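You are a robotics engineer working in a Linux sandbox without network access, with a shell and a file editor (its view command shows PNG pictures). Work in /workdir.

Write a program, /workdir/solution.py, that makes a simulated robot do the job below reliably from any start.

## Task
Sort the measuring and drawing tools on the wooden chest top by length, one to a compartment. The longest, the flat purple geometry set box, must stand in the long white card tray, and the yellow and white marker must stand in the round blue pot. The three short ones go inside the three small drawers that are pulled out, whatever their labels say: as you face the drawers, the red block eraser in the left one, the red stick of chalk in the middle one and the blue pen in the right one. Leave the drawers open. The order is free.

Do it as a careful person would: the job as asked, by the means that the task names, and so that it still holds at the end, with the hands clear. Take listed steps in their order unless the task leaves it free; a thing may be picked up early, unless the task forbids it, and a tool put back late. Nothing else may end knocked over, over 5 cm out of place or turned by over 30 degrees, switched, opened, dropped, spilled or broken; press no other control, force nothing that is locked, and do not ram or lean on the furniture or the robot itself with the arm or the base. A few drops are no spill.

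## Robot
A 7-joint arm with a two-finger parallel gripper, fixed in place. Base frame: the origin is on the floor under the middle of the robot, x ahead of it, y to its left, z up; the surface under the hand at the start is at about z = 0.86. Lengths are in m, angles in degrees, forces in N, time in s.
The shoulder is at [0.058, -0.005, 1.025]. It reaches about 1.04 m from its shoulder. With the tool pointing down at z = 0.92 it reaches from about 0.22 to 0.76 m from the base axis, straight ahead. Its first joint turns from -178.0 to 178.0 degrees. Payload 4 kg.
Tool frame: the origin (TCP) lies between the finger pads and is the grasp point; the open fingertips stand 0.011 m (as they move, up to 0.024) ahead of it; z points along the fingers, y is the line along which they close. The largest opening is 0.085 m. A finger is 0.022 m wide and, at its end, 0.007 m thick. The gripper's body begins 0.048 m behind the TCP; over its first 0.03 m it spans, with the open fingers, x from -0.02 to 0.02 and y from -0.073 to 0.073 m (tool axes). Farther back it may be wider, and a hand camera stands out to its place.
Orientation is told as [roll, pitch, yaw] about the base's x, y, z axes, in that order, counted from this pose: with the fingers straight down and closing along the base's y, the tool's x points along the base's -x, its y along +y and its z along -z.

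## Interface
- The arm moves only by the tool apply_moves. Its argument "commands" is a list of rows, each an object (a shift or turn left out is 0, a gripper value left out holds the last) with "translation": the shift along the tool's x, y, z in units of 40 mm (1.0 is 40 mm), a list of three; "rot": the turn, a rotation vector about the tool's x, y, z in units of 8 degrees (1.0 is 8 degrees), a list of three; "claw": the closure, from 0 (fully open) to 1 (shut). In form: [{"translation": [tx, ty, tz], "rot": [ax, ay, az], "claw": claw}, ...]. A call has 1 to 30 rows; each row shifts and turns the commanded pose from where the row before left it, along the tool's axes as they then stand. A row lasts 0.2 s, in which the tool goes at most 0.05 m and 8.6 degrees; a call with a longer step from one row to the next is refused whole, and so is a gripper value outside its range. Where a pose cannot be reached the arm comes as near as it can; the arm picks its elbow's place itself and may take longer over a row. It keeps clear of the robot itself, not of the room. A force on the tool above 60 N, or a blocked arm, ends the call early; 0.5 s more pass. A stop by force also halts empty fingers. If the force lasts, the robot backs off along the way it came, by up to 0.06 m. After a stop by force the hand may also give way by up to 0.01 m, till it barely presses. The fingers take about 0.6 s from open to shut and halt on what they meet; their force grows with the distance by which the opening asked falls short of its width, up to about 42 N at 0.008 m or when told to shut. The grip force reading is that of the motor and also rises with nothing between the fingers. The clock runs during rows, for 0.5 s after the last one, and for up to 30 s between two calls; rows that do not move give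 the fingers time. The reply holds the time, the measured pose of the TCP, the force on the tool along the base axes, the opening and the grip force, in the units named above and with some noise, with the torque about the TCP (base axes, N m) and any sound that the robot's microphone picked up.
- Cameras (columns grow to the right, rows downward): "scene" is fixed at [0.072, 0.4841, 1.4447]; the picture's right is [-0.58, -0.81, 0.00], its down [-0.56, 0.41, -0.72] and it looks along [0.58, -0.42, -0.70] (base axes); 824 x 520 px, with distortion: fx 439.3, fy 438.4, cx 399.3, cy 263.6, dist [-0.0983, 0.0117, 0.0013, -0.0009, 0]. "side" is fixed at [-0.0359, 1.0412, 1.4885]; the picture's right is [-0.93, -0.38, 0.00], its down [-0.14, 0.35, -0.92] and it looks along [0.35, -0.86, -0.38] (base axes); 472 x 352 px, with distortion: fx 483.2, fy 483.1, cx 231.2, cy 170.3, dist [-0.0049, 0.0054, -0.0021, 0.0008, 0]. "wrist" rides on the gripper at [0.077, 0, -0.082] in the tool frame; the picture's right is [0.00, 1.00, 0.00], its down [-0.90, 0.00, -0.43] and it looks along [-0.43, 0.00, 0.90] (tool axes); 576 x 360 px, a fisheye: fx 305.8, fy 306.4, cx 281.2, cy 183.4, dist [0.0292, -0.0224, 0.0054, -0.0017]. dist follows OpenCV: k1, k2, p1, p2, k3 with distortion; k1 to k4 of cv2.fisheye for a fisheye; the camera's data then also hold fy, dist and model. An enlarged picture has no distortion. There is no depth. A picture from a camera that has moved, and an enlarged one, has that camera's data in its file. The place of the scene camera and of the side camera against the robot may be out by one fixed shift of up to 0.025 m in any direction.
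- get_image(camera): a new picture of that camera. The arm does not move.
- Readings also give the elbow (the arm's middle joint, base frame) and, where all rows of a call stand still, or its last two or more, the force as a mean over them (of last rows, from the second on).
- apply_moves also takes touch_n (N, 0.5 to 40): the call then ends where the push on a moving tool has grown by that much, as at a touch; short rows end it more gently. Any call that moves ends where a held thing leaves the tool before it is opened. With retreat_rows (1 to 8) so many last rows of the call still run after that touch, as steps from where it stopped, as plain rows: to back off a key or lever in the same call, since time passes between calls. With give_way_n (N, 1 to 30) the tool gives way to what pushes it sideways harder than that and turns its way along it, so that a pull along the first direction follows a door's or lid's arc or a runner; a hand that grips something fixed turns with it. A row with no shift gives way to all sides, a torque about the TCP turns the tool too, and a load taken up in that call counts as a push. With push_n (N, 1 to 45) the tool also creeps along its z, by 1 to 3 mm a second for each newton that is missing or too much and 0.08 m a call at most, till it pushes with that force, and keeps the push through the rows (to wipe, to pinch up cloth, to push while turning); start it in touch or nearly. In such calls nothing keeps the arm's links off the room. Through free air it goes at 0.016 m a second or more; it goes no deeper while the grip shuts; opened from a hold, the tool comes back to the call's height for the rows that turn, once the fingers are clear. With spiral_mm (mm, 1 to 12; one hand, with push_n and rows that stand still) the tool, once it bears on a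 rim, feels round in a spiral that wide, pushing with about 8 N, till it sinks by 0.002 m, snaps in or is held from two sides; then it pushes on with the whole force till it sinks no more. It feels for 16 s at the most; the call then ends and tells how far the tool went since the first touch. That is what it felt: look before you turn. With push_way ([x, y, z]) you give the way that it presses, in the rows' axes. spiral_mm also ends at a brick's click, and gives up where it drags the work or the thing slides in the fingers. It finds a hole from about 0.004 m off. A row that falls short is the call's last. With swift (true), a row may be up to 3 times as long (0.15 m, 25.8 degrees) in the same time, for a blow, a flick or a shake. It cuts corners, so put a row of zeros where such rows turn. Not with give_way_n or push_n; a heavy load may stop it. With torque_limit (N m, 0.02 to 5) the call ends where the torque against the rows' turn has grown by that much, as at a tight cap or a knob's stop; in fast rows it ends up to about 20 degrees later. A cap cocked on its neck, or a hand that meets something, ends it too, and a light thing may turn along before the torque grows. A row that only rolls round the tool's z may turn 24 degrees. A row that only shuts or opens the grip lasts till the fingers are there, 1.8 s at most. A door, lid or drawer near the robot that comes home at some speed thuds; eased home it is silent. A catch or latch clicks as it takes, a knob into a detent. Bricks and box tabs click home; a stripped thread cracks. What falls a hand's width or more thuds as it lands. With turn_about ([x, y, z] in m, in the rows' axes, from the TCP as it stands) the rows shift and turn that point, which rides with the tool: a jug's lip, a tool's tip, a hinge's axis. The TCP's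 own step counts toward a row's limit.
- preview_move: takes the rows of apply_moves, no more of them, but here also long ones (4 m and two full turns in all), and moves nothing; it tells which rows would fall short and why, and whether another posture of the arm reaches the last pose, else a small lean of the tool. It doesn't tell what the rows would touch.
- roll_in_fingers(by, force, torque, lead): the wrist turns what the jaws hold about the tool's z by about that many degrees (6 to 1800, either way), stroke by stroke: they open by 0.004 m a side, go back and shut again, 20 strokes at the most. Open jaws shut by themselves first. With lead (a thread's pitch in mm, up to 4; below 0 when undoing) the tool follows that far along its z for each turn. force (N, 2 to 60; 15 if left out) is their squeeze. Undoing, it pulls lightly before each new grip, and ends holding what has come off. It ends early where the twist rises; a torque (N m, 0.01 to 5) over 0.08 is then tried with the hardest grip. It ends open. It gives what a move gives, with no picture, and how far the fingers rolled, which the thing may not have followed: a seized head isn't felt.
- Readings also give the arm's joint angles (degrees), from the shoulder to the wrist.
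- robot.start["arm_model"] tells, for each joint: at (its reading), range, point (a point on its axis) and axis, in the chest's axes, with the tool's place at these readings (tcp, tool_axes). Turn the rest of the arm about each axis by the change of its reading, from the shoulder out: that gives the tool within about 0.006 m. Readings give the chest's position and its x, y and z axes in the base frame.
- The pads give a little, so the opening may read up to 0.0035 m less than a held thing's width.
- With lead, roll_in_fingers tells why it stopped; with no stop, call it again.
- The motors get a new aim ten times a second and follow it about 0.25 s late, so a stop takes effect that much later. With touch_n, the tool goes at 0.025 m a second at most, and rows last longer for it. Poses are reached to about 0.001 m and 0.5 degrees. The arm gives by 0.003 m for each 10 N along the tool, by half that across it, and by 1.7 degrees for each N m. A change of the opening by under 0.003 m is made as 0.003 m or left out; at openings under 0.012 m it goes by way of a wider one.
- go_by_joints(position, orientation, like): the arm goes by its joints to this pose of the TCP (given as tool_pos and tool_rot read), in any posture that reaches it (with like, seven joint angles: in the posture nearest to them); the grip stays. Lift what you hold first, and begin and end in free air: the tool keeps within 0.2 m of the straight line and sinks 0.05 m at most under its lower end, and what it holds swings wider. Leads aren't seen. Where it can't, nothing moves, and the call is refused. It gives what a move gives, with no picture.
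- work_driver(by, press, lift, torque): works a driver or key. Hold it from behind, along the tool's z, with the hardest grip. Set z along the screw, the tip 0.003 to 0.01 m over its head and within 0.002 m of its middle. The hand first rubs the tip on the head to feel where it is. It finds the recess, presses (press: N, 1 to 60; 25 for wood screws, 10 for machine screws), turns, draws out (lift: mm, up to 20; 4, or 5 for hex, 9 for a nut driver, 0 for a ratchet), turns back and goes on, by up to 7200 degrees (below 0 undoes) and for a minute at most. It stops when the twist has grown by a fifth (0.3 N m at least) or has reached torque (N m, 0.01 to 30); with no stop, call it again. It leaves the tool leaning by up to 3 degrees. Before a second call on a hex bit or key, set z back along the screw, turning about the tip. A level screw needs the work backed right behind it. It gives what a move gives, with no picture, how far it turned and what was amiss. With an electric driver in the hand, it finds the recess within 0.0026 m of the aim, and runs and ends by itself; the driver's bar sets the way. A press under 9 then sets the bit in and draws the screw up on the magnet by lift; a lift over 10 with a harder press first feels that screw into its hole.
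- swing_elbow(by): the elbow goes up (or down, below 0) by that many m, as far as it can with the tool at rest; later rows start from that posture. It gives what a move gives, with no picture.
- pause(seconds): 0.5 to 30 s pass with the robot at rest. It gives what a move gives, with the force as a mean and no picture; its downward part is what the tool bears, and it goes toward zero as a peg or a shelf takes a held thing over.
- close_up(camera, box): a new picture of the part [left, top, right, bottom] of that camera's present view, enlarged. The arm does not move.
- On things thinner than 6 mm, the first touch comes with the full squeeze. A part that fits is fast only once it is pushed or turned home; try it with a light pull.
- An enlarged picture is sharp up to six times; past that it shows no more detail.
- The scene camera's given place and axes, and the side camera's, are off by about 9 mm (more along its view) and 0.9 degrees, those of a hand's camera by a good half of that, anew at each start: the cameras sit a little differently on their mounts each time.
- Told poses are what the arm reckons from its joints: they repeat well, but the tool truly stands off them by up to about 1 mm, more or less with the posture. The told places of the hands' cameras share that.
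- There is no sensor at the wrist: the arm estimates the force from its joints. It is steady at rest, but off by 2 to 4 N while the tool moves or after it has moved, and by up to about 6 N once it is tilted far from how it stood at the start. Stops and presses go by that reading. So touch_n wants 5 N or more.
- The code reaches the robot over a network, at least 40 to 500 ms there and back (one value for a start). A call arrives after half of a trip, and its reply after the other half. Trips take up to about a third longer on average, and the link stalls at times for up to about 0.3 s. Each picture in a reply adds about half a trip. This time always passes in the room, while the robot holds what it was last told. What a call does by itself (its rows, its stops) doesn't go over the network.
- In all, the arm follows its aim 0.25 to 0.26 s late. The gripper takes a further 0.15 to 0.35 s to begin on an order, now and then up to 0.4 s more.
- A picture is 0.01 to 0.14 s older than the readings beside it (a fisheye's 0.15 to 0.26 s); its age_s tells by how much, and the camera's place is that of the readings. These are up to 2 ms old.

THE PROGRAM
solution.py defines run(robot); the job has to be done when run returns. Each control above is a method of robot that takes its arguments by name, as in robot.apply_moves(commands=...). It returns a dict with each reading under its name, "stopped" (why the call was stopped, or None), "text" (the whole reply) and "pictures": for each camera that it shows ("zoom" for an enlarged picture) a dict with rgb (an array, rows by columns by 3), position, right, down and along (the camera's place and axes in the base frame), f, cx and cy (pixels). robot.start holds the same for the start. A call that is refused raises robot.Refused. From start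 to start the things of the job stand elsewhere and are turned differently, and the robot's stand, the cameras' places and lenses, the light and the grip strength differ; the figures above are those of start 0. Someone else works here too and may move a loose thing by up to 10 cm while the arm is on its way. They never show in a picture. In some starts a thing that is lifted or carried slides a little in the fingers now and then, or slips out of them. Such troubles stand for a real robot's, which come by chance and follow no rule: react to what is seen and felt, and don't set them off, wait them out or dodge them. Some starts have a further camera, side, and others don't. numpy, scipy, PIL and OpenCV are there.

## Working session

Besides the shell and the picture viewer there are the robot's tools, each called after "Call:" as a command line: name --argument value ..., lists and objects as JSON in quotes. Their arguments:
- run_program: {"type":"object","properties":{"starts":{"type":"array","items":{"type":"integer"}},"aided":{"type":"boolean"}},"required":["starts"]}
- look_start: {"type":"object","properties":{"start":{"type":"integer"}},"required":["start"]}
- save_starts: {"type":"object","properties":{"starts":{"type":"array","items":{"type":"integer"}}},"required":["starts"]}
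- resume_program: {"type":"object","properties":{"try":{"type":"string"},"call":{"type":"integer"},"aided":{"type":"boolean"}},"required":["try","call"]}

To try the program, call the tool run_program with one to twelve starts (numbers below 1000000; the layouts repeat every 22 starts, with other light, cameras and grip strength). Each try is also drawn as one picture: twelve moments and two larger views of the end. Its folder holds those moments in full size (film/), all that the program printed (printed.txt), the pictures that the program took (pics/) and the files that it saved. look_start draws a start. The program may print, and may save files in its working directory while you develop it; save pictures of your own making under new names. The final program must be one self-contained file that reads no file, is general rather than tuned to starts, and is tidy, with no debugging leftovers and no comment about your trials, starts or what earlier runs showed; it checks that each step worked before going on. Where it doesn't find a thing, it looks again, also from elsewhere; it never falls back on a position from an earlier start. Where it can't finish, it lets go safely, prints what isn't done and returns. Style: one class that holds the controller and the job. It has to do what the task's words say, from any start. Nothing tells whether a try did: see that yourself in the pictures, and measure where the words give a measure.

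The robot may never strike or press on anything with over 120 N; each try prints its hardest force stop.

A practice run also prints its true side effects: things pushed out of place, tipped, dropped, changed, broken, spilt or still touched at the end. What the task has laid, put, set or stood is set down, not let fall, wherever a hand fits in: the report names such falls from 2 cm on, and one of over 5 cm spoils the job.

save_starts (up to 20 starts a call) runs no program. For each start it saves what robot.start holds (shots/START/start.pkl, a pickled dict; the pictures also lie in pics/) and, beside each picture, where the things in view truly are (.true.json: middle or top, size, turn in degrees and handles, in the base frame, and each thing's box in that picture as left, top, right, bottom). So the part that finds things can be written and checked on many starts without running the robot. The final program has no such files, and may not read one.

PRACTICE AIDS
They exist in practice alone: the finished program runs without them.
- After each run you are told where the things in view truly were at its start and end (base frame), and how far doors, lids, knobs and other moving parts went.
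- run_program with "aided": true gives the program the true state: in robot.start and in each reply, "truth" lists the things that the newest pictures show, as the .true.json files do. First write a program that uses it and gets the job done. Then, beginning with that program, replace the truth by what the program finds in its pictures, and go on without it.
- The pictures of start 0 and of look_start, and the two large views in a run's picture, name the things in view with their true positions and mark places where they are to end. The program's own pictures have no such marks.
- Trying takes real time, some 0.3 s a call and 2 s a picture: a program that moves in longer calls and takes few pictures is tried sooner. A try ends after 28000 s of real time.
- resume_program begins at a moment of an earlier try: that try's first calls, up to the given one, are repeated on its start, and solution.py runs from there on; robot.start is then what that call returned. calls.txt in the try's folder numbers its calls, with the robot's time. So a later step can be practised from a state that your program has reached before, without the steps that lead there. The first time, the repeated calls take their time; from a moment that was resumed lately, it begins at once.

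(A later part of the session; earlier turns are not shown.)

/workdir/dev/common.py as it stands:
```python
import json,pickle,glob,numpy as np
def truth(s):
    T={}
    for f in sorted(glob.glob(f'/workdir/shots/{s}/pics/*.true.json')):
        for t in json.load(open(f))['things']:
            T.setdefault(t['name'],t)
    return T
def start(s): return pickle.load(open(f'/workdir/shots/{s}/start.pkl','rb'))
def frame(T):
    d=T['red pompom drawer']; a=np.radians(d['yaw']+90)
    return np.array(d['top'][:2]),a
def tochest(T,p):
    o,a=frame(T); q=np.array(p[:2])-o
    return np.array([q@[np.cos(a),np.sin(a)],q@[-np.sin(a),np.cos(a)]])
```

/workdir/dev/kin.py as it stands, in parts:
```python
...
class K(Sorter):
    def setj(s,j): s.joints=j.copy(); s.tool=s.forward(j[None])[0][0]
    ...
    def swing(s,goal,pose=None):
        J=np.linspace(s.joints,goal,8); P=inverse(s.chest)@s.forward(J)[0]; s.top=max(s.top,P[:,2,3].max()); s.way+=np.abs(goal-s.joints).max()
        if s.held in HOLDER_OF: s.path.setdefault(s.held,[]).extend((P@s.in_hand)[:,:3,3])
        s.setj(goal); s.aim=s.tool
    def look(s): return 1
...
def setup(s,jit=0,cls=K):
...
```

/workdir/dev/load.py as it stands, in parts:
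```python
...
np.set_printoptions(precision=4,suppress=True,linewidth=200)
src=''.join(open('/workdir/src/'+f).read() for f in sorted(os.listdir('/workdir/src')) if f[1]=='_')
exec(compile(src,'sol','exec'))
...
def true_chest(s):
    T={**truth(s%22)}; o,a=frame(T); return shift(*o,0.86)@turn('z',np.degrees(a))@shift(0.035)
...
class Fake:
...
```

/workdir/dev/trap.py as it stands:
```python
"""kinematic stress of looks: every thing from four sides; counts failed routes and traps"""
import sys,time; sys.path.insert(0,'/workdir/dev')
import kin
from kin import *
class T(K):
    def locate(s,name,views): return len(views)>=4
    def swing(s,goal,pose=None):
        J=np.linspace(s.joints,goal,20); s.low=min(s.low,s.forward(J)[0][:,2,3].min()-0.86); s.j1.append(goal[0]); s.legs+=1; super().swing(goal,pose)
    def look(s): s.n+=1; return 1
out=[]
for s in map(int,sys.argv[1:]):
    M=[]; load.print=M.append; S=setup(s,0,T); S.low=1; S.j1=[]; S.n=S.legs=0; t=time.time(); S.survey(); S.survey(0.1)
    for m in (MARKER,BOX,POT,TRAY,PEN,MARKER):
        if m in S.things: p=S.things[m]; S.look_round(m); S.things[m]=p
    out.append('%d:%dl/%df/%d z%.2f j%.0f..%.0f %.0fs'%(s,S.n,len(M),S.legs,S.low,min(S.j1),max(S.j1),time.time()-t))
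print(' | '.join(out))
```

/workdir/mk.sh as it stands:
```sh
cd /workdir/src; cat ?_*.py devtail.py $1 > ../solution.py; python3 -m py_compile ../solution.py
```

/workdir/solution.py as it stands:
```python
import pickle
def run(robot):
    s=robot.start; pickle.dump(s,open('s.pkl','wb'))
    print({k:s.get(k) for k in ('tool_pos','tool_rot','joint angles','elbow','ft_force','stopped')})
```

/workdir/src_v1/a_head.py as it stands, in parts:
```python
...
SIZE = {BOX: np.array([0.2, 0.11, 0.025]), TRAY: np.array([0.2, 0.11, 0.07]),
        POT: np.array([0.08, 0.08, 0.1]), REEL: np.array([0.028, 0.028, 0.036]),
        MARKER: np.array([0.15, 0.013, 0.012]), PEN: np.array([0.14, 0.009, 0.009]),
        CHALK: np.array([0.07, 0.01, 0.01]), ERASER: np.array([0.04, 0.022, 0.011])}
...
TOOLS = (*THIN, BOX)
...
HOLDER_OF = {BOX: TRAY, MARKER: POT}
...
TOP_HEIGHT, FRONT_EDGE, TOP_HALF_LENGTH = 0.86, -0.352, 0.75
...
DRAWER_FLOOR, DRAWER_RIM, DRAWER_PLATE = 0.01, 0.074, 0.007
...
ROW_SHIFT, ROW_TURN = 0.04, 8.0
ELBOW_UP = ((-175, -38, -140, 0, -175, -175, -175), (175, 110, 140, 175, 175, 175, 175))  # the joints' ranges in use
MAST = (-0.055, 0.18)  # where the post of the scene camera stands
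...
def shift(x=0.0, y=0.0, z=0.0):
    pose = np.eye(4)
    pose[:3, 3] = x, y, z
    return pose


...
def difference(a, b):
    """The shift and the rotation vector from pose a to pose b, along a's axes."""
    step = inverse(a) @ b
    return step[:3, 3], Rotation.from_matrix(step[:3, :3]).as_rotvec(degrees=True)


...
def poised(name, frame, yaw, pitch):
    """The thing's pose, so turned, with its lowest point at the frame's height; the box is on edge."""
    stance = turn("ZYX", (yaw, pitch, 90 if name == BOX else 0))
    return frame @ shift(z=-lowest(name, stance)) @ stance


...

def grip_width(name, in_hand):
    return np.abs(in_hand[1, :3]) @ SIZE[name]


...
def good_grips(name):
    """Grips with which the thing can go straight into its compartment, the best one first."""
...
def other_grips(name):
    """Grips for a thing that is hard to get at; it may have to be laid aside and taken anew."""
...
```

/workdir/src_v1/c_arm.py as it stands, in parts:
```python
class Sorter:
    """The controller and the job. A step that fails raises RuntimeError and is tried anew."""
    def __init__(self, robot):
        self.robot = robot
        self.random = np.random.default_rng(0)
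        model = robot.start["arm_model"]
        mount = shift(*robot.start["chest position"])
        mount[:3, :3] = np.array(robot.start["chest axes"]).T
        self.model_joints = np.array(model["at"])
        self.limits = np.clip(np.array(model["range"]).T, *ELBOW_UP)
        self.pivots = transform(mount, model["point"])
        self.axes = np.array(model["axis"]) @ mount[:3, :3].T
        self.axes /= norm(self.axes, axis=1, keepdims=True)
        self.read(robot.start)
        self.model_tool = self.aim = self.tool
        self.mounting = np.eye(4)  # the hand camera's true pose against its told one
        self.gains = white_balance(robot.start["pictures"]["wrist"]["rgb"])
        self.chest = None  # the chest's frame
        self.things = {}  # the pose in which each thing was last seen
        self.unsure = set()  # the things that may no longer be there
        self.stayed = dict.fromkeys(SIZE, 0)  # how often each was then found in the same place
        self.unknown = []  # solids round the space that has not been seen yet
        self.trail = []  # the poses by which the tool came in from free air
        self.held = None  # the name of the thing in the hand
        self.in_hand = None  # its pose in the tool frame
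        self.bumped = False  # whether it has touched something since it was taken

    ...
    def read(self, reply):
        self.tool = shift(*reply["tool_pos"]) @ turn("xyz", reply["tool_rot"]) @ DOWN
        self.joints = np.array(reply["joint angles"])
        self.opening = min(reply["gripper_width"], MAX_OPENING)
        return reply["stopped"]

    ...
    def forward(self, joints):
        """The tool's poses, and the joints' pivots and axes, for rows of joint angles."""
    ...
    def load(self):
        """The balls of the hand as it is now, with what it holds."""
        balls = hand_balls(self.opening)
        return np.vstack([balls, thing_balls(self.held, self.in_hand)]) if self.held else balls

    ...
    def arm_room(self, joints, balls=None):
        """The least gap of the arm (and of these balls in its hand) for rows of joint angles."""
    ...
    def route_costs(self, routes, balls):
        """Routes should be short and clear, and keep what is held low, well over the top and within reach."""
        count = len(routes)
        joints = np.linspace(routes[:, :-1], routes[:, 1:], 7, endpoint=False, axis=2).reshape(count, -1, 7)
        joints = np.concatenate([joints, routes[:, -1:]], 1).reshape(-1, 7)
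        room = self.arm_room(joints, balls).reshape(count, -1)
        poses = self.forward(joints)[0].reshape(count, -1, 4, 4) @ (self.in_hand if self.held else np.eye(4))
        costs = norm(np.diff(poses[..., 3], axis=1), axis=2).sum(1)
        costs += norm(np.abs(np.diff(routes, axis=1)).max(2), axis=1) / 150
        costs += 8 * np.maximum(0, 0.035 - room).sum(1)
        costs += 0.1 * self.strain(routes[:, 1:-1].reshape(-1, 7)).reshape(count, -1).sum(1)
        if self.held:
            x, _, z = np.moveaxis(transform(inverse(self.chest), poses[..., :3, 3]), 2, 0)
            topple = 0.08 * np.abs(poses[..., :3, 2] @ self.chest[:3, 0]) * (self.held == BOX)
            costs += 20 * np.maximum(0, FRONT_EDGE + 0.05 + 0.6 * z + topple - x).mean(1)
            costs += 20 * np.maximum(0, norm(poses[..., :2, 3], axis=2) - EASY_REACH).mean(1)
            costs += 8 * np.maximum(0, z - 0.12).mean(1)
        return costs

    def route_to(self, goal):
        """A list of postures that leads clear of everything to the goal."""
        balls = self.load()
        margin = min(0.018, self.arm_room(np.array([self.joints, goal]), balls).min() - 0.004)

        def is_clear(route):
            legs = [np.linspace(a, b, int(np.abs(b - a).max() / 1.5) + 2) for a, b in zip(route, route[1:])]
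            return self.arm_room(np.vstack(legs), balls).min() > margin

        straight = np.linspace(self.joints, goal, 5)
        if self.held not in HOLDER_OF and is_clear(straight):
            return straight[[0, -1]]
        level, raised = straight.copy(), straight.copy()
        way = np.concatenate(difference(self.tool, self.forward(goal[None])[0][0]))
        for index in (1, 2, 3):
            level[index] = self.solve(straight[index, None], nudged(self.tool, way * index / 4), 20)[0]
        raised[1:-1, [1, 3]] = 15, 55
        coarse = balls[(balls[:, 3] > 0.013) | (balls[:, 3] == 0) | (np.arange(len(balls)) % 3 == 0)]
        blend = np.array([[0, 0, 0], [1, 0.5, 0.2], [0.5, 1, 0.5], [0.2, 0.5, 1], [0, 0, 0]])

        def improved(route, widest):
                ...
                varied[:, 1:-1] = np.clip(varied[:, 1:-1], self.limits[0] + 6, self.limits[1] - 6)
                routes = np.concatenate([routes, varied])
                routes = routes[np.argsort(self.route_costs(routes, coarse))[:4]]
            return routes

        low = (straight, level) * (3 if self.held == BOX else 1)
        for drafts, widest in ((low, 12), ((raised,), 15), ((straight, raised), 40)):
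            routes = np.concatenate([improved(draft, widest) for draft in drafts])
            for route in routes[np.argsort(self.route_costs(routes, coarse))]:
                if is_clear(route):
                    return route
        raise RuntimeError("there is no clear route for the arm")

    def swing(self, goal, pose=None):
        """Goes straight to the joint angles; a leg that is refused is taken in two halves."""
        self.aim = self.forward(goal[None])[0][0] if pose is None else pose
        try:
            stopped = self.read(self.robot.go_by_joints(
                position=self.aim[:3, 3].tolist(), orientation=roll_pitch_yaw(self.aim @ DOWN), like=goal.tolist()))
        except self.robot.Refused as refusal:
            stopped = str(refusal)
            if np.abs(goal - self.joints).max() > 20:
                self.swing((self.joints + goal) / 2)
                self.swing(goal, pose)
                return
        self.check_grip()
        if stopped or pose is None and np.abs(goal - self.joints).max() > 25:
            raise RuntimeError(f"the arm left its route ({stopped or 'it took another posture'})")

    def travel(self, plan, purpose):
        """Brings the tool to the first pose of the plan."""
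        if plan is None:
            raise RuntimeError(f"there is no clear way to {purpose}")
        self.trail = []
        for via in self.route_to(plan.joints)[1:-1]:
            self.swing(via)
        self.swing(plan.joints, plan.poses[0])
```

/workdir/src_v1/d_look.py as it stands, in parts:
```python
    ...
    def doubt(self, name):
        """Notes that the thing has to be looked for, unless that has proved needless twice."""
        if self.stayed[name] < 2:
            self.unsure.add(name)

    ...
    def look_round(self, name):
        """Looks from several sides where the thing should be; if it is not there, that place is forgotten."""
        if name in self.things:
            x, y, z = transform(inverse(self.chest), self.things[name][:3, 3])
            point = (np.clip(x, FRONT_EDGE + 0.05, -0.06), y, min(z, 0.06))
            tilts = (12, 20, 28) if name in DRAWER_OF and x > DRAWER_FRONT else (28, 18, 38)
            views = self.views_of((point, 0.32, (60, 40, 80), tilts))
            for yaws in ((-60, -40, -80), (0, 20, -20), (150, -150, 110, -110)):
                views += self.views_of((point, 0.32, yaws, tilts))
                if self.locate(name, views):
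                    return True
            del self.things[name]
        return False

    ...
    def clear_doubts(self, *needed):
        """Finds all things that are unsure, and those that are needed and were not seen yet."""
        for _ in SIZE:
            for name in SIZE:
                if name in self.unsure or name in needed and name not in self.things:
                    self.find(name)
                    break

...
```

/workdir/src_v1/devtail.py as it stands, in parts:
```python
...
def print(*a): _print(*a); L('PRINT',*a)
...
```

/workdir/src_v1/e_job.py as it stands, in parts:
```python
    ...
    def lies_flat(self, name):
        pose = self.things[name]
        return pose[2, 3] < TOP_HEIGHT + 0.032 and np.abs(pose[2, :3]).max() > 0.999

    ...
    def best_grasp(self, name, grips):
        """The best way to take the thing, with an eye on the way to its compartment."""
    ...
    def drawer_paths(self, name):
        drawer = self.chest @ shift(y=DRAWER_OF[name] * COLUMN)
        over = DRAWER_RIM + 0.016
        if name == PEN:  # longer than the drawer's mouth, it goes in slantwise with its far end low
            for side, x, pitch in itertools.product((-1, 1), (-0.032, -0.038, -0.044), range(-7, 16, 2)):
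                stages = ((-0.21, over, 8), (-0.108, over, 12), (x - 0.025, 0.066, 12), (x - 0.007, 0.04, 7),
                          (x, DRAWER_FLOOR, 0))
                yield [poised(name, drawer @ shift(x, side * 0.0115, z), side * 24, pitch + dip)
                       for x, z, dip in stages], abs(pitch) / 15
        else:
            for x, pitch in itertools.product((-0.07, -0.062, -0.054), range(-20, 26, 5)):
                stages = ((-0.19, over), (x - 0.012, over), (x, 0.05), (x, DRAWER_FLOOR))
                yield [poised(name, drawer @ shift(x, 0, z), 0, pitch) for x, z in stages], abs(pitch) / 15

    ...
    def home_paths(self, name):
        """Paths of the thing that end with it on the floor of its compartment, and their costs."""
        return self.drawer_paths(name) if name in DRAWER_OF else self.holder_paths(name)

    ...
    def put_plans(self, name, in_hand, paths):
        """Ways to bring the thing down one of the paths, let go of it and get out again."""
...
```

```bash
cd /workdir && python3 - <<'E'
def sub(f,a,b):
    s=open(f).read(); assert s.count(a)==1,(f,a,s.count(a)); open(f,'w').write(s.replace(a,b))
A,C,D,E='src/a_head.py','src/c_arm.py','src/d_look.py','src/e_job.py'
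sub(A,"((-175, -38, -140, 0, -175, -175, -175), (175, 110,","((-110, -38, -140, 0, -175, -175, -175), (115, 110,")
sub(C,"""        self.held = None  # the name""","""        self.came_by = []  # the last postures of the arm's routes, the latest first
        self.held = None  # the name""")
sub(C,'''        """Routes should be short and clear, and keep what is held low, well over the top and within reach."""''',
'''        """Routes should be short, clear and without a dip, and keep what is held low, over the top and in reach."""''')
sub(C,"""        poses = self.forward(joints)[0].reshape(count, -1, 4, 4) @ (self.in_hand if self.held else np.eye(4))
""","""        tools = self.forward(joints)[0].reshape(count, -1, 4, 4)
        poses, heights = tools @ (self.in_hand if self.held else np.eye(4)), tools[..., 2, 3]
""")
sub(C,"""        costs += 8 * np.maximum(0, 0.035 - room).sum(1)
""","""        costs += 8 * np.maximum(0, 0.035 - room).sum(1) + 20 * np.maximum(0, dip(heights) - 0.01)
""")
s=open(C).read(); a=s.index("    def route_to(self, goal):"); z=s.index("        level, raised = straight.copy()")
s=s[:a]+'''    def routes(self, goal, balls):
        """Ever longer routes to the goal; the last ones begin by going back the way the arm came."""
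        straight = np.linspace(self.joints, goal, 5)
        if self.held not in HOLDER_OF:
            yield straight[[0, -1]]
'''+s[z:]
a=s.index("            for route in routes[np.argsort(self.route_costs(routes, coarse))]:"); z=s.index('        raise RuntimeError("there is no clear route')
s=s[:a]+'''            yield from routes[np.argsort(self.route_costs(routes, coarse))]
        for count in range(len(self.came_by)):
            yield [self.joints, *self.came_by[:count + 1], goal]

    def route_to(self, goal):
        """Postures that lead clear of everything to the goal; they lie close together where room is short."""
        balls = self.load()
        margin = min(0.018, self.arm_room(np.array([self.joints, goal]), balls).min() - 0.004)
        for route in self.routes(goal, balls):
            legs = [np.linspace(a, b, int(np.abs(b - a).max() / 1.5) + 2) for a, b in zip(route, route[1:])]
            rooms = [self.arm_room(leg, balls).min() for leg in legs]
            if min(rooms) > margin and dip(self.forward(np.vstack(legs))[0][:, 2, 3]) < 0.04:
                return np.vstack([np.linspace(leg[0], leg[-1], 2 + len(leg) // (40 if room < 0.04 else 100))[1:]
                                  for leg, room in zip(legs, rooms)])
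'''+s[z:]
open(C,'w').write(s)
sub(C,"""        for via in self.route_to(plan.joints)[1:-1]:""","""        for via in self.route_to(plan.joints)[:-1]:""")
sub(C,"""        self.aim = self.forward(goal[None])[0][0] if pose is None else pose
""","""        self.aim = self.forward(goal[None])[0][0] if pose is None else pose
        self.came_by = [self.joints, *self.came_by[:15]]
""")
sub(A,'''def grip_width(name, in_hand):''','''def dip(heights):
    """How far each row of the tool's heights sinks below both its ends, and below the tall things' tops."""
    return np.minimum(heights[..., [0, -1]].min(-1), TOP_HEIGHT + 0.16) - heights.min(-1)


def grip_width(name, in_hand):''')
sub(E,"""            for side, x, pitch in itertools.product((-1, 1), (-0.032, -0.038, -0.044), range(-7, 16, 2)):
                stages = ((-0.21, over, 8), (-0.108, over, 12), (x - 0.025, 0.066, 12), (x - 0.007, 0.04, 7),
                          (x, DRAWER_FLOOR, 0))
                yield [poised(name, drawer @ shift(x, side * 0.0115, z), side * 24, pitch + dip)
                       for x, z, dip in stages], abs(pitch) / 15
""","""            stages = ((-0.21, over, 8), (-0.106, over, 14), (-0.068, 0.057, 14), (-0.038, 0.049, 2),
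                      (-0.036, DRAWER_FLOOR, 0))
            for side, pitch in itertools.product((-1, 1), range(-7, 16)):
                yield [poised(name, drawer @ shift(x, side * 0.0115, z), side * 24, pitch + slant)
                       for x, z, slant in stages], abs(pitch) / 15
""")
sub(D,"""            del self.things[name]
        return False""","""            if len(views) > 1:
                del self.things[name]
        return False""")
sub(E,"""        for name in SIZE:
            self.locate(name, views)
""","""        for name in SIZE:
            if self.locate(name, views) and name in TOOLS and not self.lies_flat(name):
                self.doubt(name)
""")
sub('dev/kin.py',"        s.setj(goal); s.aim=s.tool","        s.came_by=[s.joints,*s.came_by[:15]]; s.setj(goal); s.aim=s.tool")
E
python3 -c "
import sys; sys.path.insert(0,'/workdir/dev')
from load import *
print(np.array([start(s)['joint angles'] for s in range(40)]).round()[:,0])"
export OMP_NUM_THREADS=1; timeout 560 python3 dev/trap.py 8 12 15 16 18 20 1 3 5 7 9 & timeout 560 python3 dev/trap.py 21 6 11 0 2 4 10 13 14 17 19; wait
```

```text
[ -27.   80.   54.   75.  -26.   19.    2.   20.   61.   44.  -54.   67.   68.  110.  -51.  110.   47.  -61.   32.    4.   44.  114.   10.   73.   55.    4.   76.   57.   70.   84.  -58.   50.  -43.
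   40.   57.   76.  -28.   65. -128.  119.]
21:27l/2f/52 z0.12 j-90..87 41s | 6:29l/0f/69 z0.12 j-89..93 36s | 11:31l/1f/76 z0.13 j-83..81 34s | 0:33l/0f/78 z0.12 j-95..79 35s | 2:31l/0f/82 z0.12 j-89..74 38s | 4:32l/0f/74 z0.13 j-83..83 38s | 10:33l/0f/80 z0.12 j-96..82 37s | 13:27l/2f/60 z0.12 j-85..90 49s | 14:32l/0f/77 z0.13 j-91..80 29s | 17:29l/0f/65 z0.12 j-89..82 20s | 19:27l/2f/55 z0.13 j-86..83 43s
8:28l/1f/67 z0.12 j-89..83 44s | 12:29l/0f/64 z0.13 j-81..87 34s | 15:28l/1f/59 z0.12 j-73..90 33s | 16:28l/1f/66 z0.12 j-88..82 42s | 18:31l/1f/87 z0.14 j-100..75 58s | 20:30l/2f/88 z0.13 j-85..91 71s | 1:29l/2f/77 z0.12 j-87..83 53s | 3:32l/0f/79 z0.13 j-73..82 35s | 5:29l/2f/71 z0.12 j-70..81 47s | 7:28l/0f/69 z0.14 j-81..83 27s | 9:30l/0f/72 z0.12 j-89..81 31s
```

Call:
save_starts --starts '[200,201,202,203,204,205,206,207,208,209,210,211,212,213,214,215,216,217,218,219]'

```text
shots/200: start.pkl, pics/000_scene.true.json, pics/000_wrist.true.json, pics/000_side.true.json
shots/201: start.pkl, pics/000_scene.true.json, pics/000_wrist.true.json, pics/000_side.true.json
shots/202: start.pkl, pics/000_scene.true.json, pics/000_wrist.true.json, pics/000_side.true.json
shots/203: start.pkl, pics/000_scene.true.json, pics/000_wrist.true.json, pics/000_side.true.json
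shots/204: start.pkl, pics/000_scene.true.json, pics/000_wrist.true.json, pics/000_side.true.json
shots/205: start.pkl, pics/000_scene.true.json, pics/000_wrist.true.json, pics/000_side.true.json
shots/206: start.pkl, pics/000_scene.true.json, pics/000_wrist.true.json, pics/000_side.true.json
shots/207: start.pkl, pics/000_scene.true.json, pics/000_wrist.true.json, pics/000_side.true.json
shots/208: start.pkl, pics/000_scene.true.json, pics/000_wrist.true.json, pics/000_side.true.json
shots/209: start.pkl, pics/000_scene.true.json, pics/000_wrist.true.json, pics/000_side.true.json
shots/210: start.pkl, pics/000_scene.true.json, pics/000_wrist.true.json, pics/000_side.true.json
shots/211: start.pkl, pics/000_scene.true.json, pics/000_wrist.true.json, pics/000_side.true.json
shots/212: start.pkl, pics/000_scene.true.json, pics/000_wrist.true.json, pics/000_side.true.json
shots/213: start.pkl, pics/000_scene.true.json, pics/000_wrist.true.json, pics/000_side.true.json
shots/214: start.pkl, pics/000_scene.true.json, pics/000_wrist.true.json, pics/000_side.true.json
shots/215: start.pkl, pics/000_scene.true.json, pics/000_wrist.true.json, pics/000_side.true.json
shots/216: start.pkl, pics/000_scene.true.json, pics/000_wrist.true.json, pics/000_side.true.json
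shots/217: start.pkl, pics/000_scene.true.json, pics/000_wrist.true.json, pics/000_side.true.json
shots/218: start.pkl, pics/000_scene.true.json, pics/000_wrist.true.json, pics/000_side.true.json
shots/219: start.pkl, pics/000_scene.true.json, pics/000_wrist.true.json, pics/000_side.true.json
```

```bash
cd /workdir && cat > dev/begin.py <<'E'
"""kinematic check of the first looks from the start's posture"""
import sys,time; sys.path.insert(0,'/workdir/dev')
import kin
from kin import *
class Done(Exception): pass
class T(K):
    find_chest=Sorter.find_chest
    def views_of(s,*t): v=super().views_of(*t); s.n.append(len(v)); return v
    def survey(s,st): super().survey(st); raise Done
out=[]
for s in map(int,sys.argv[1:]):
    M=[]; load.print=M.append; S=T(Fake(start(s))); S.top=S.way=0; S.n=[]; j=S.joints[0]
    try: S.find_chest()
    except Done: pass
    o,r=difference(true_chest(s),S.chest)
    out.append('%d:%d%d'%(s,*S.n)+('/%df j%.0f'%(len(M),j) if M else '')+(' x%.0f y%.0f'%(1000*o[0],r[2]) if abs(o[0])>0.03 or abs(r[2])>3 else ''))
print(' '.join(out))
E
ls shots | wc -l; export OMP_NUM_THREADS=1; ls shots | sort -n | timeout 570 xargs -P2 -n 15 python3 dev/begin.py
```

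```text
60
15:35 16:35 17:35 18:35 19:35 20:35 21:35 22:35 23:35 24:35 25:35 26:35 27:35 28:35 29:35
0:35 1:35 2:35 3:35 4:35 5:35 6:35 7:35 8:35 9:35 10:35 11:35 12:35 13:35 14:35
30:35 31:35 32:35 33:35 34:35 35:35 36:35 37:35 38:35 39:35 200:35 201:35 202:35 203:35 204:35
205:35 206:35 207:35 208:35 209:35 210:35 211:35 212:35 213:35 214:35 215:35 216:35 217:35 218:35 219:35
```

```bash
cd /workdir; export OMP_NUM_THREADS=1; seq 0 21 | timeout 575 xargs -P2 -n 11 python3 dev/kin.py 0 | sort -n | sed 's/Skipping a look: no route for the arm./R/; s/top[0-9.]* //' | tr '\n' '|'
```

```text
0 36s way3739  mar risk0 z20 geo risk0 z22 |1 42s way3664  mar risk0 z22 geo risk1 z24 |2 48s way3747  mar risk0 z20 geo risk0 z21 aside eraserx1|3 41s way3634  mar risk0 z21 geo risk0 z26 |4 46s way4152  mar risk1 z22 geo risk0 z22 aside eraserx1|5 39s way3682  mar risk0 z21 geo risk0 z22 |6 41s way3926  mar risk1 z20 geo risk0 z26 |7 41s way3889  mar risk0 z21 geo risk0 z23 |8 40s way3578  mar risk0 z23 geo risk0 z25 |9 40s way3881  mar risk0 z21 geo risk0 z20 aside penx1|10 47s way4217  mar risk0 z20 geo risk0 z22 |11 44s way3241  mar risk0 z20 geo risk0 z26 Rx1|12 41s way3676  mar risk1 z22 geo risk1 z29 |13 31s way3233  mar risk0 z21 geo risk0 z20 |14 50s way4012  mar risk1 z21 geo risk0 z25 aside chalkx1|15 42s way3606  mar risk0 z22 geo risk0 z21 Rx1|16 67s way3942  mar risk1 z22 geo risk0 z23 aside eraserx1 Rx1|17 38s way3508  mar risk1 z21 geo risk0 z24 |18 61s way4202  mar risk2 z20 geo risk0 z26 aside penx1 Rx1|19 41s way3418  mar risk0 z21 geo risk0 z26 |20 63s way3576  mar risk1 z22 geo risk0 z22 Rx1|21 49s way4134  mar risk0 z22 geo risk1 z24 aside eraserx1 Rx1|
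```

```bash
cd /workdir; python3 - <<'E'
s=open('dev/load.py').read()
s=s.replace("src=''.join(open('/workdir/src/'+f).read() for f in sorted(os.listdir('/workdir/src')) if f[1]=='_')","SRC='/workdir/'+os.environ.get('SRC','src')\nsrc=''.join(open(SRC+'/'+f).read() for f in sorted(os.listdir(SRC)) if f[1]=='_')")
open('dev/load.py','w').write(s)
E
export OMP_NUM_THREADS=1; echo 2 4 9 14 16 18 | SRC=src_v1 timeout 575 xargs -P2 -n 3 python3 dev/kin.py 0 | sort -n | sed 's/Skipping a look: no route for the arm./R/; s/top[0-9.]* //' | tr '\n' '|'; echo; grep -c "put False" runs/017*/log.txt runs/023*/log.txt | tr '\n' ' ' | sed 's/runs.0.._start//g; s/.log.txt//g'
python3 - <<'E'
import sys; sys.path.insert(0,'/workdir/dev')
from kin import *
for s,m in ((2,ERASER),(4,ERASER),(9,PEN),(14,CHALK),(16,ERASER),(18,PEN),(21,ERASER)):
    S=setup(s); S.survey()
    for k in TOOLS[:TOOLS.index(m)]: del S.things[k]
    o=[]
    for G in (good_grips(m),good_grips(m)+other_grips(m)):
        p=S.best_grasp(m,G); g=inverse(p.in_hand); o.append('%.1f off %.3f tilt %.0f ends %d puts %d'%(p.cost,g[0,3],np.degrees(np.arccos(-g[2,2])),abs(g[0,1])>0.9,len(list(S.put_plans(m,p.in_hand,S.home_paths(m))))))
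    print(s,m,o)
E
```

```text
40:1 41:1 42:0 49:0 51:0 56:0 57:0 61:0 66:1 67:0 68:1 69:0 70:1 72:0 74:0 75:2 76:1 77:0 2 eraser ['2.6 off -0.008 tilt 20 ends 0 puts 11', '2.4 off -0.000 tilt 15 ends 1 puts 0']Traceback (most recent call last):
  File "/workdir/dev/kin.py", line 43, in <module>
    S.do_job(); o=''
    ~~~~~~~~^^
  File "sol", line 1484, in do_job
  File "/workdir/dev/kin.py", line 28, in find_chest
    def find_chest(s): return s.survey()
                              ~~~~~~~~^^
  File "sol", line 974, in survey
  File "sol", line 965, in views_of
  File "sol", line 919, in travel
  File "/workdir/dev/kin.py", line 17, in swing
    s.came_by=[s.joints,*s.came_by[:15]]; s.setj(goal); s.aim=s.tool
                         ^^^^^^^^^
AttributeError: 'K' object has no attribute 'came_by'
Traceback (most recent call last):
  File "/workdir/dev/kin.py", line 43, in <module>
    S.do_job(); o=''
    ~~~~~~~~^^
  File "sol", line 1484, in do_job
  File "/workdir/dev/kin.py", line 28, in find_chest
    def find_chest(s): return s.survey()
                              ~~~~~~~~^^
  File "sol", line 974, in survey
  File "sol", line 965, in views_of
  File "sol", line 919, in travel
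  File "/workdir/dev/kin.py", line 17, in swing
    s.came_by=[s.joints,*s.came_by[:15]]; s.setj(goal); s.aim=s.tool
                         ^^^^^^^^^
AttributeError: 'K' object has no attribute 'came_by'
Traceback (most recent call last):
  File "<stdin>", line 8, in <module>
AttributeError: 'NoneType' object has no attribute 'in_hand'
```

```bash
cd /workdir && sh mk.sh && echo ok
```

```text
ok
```

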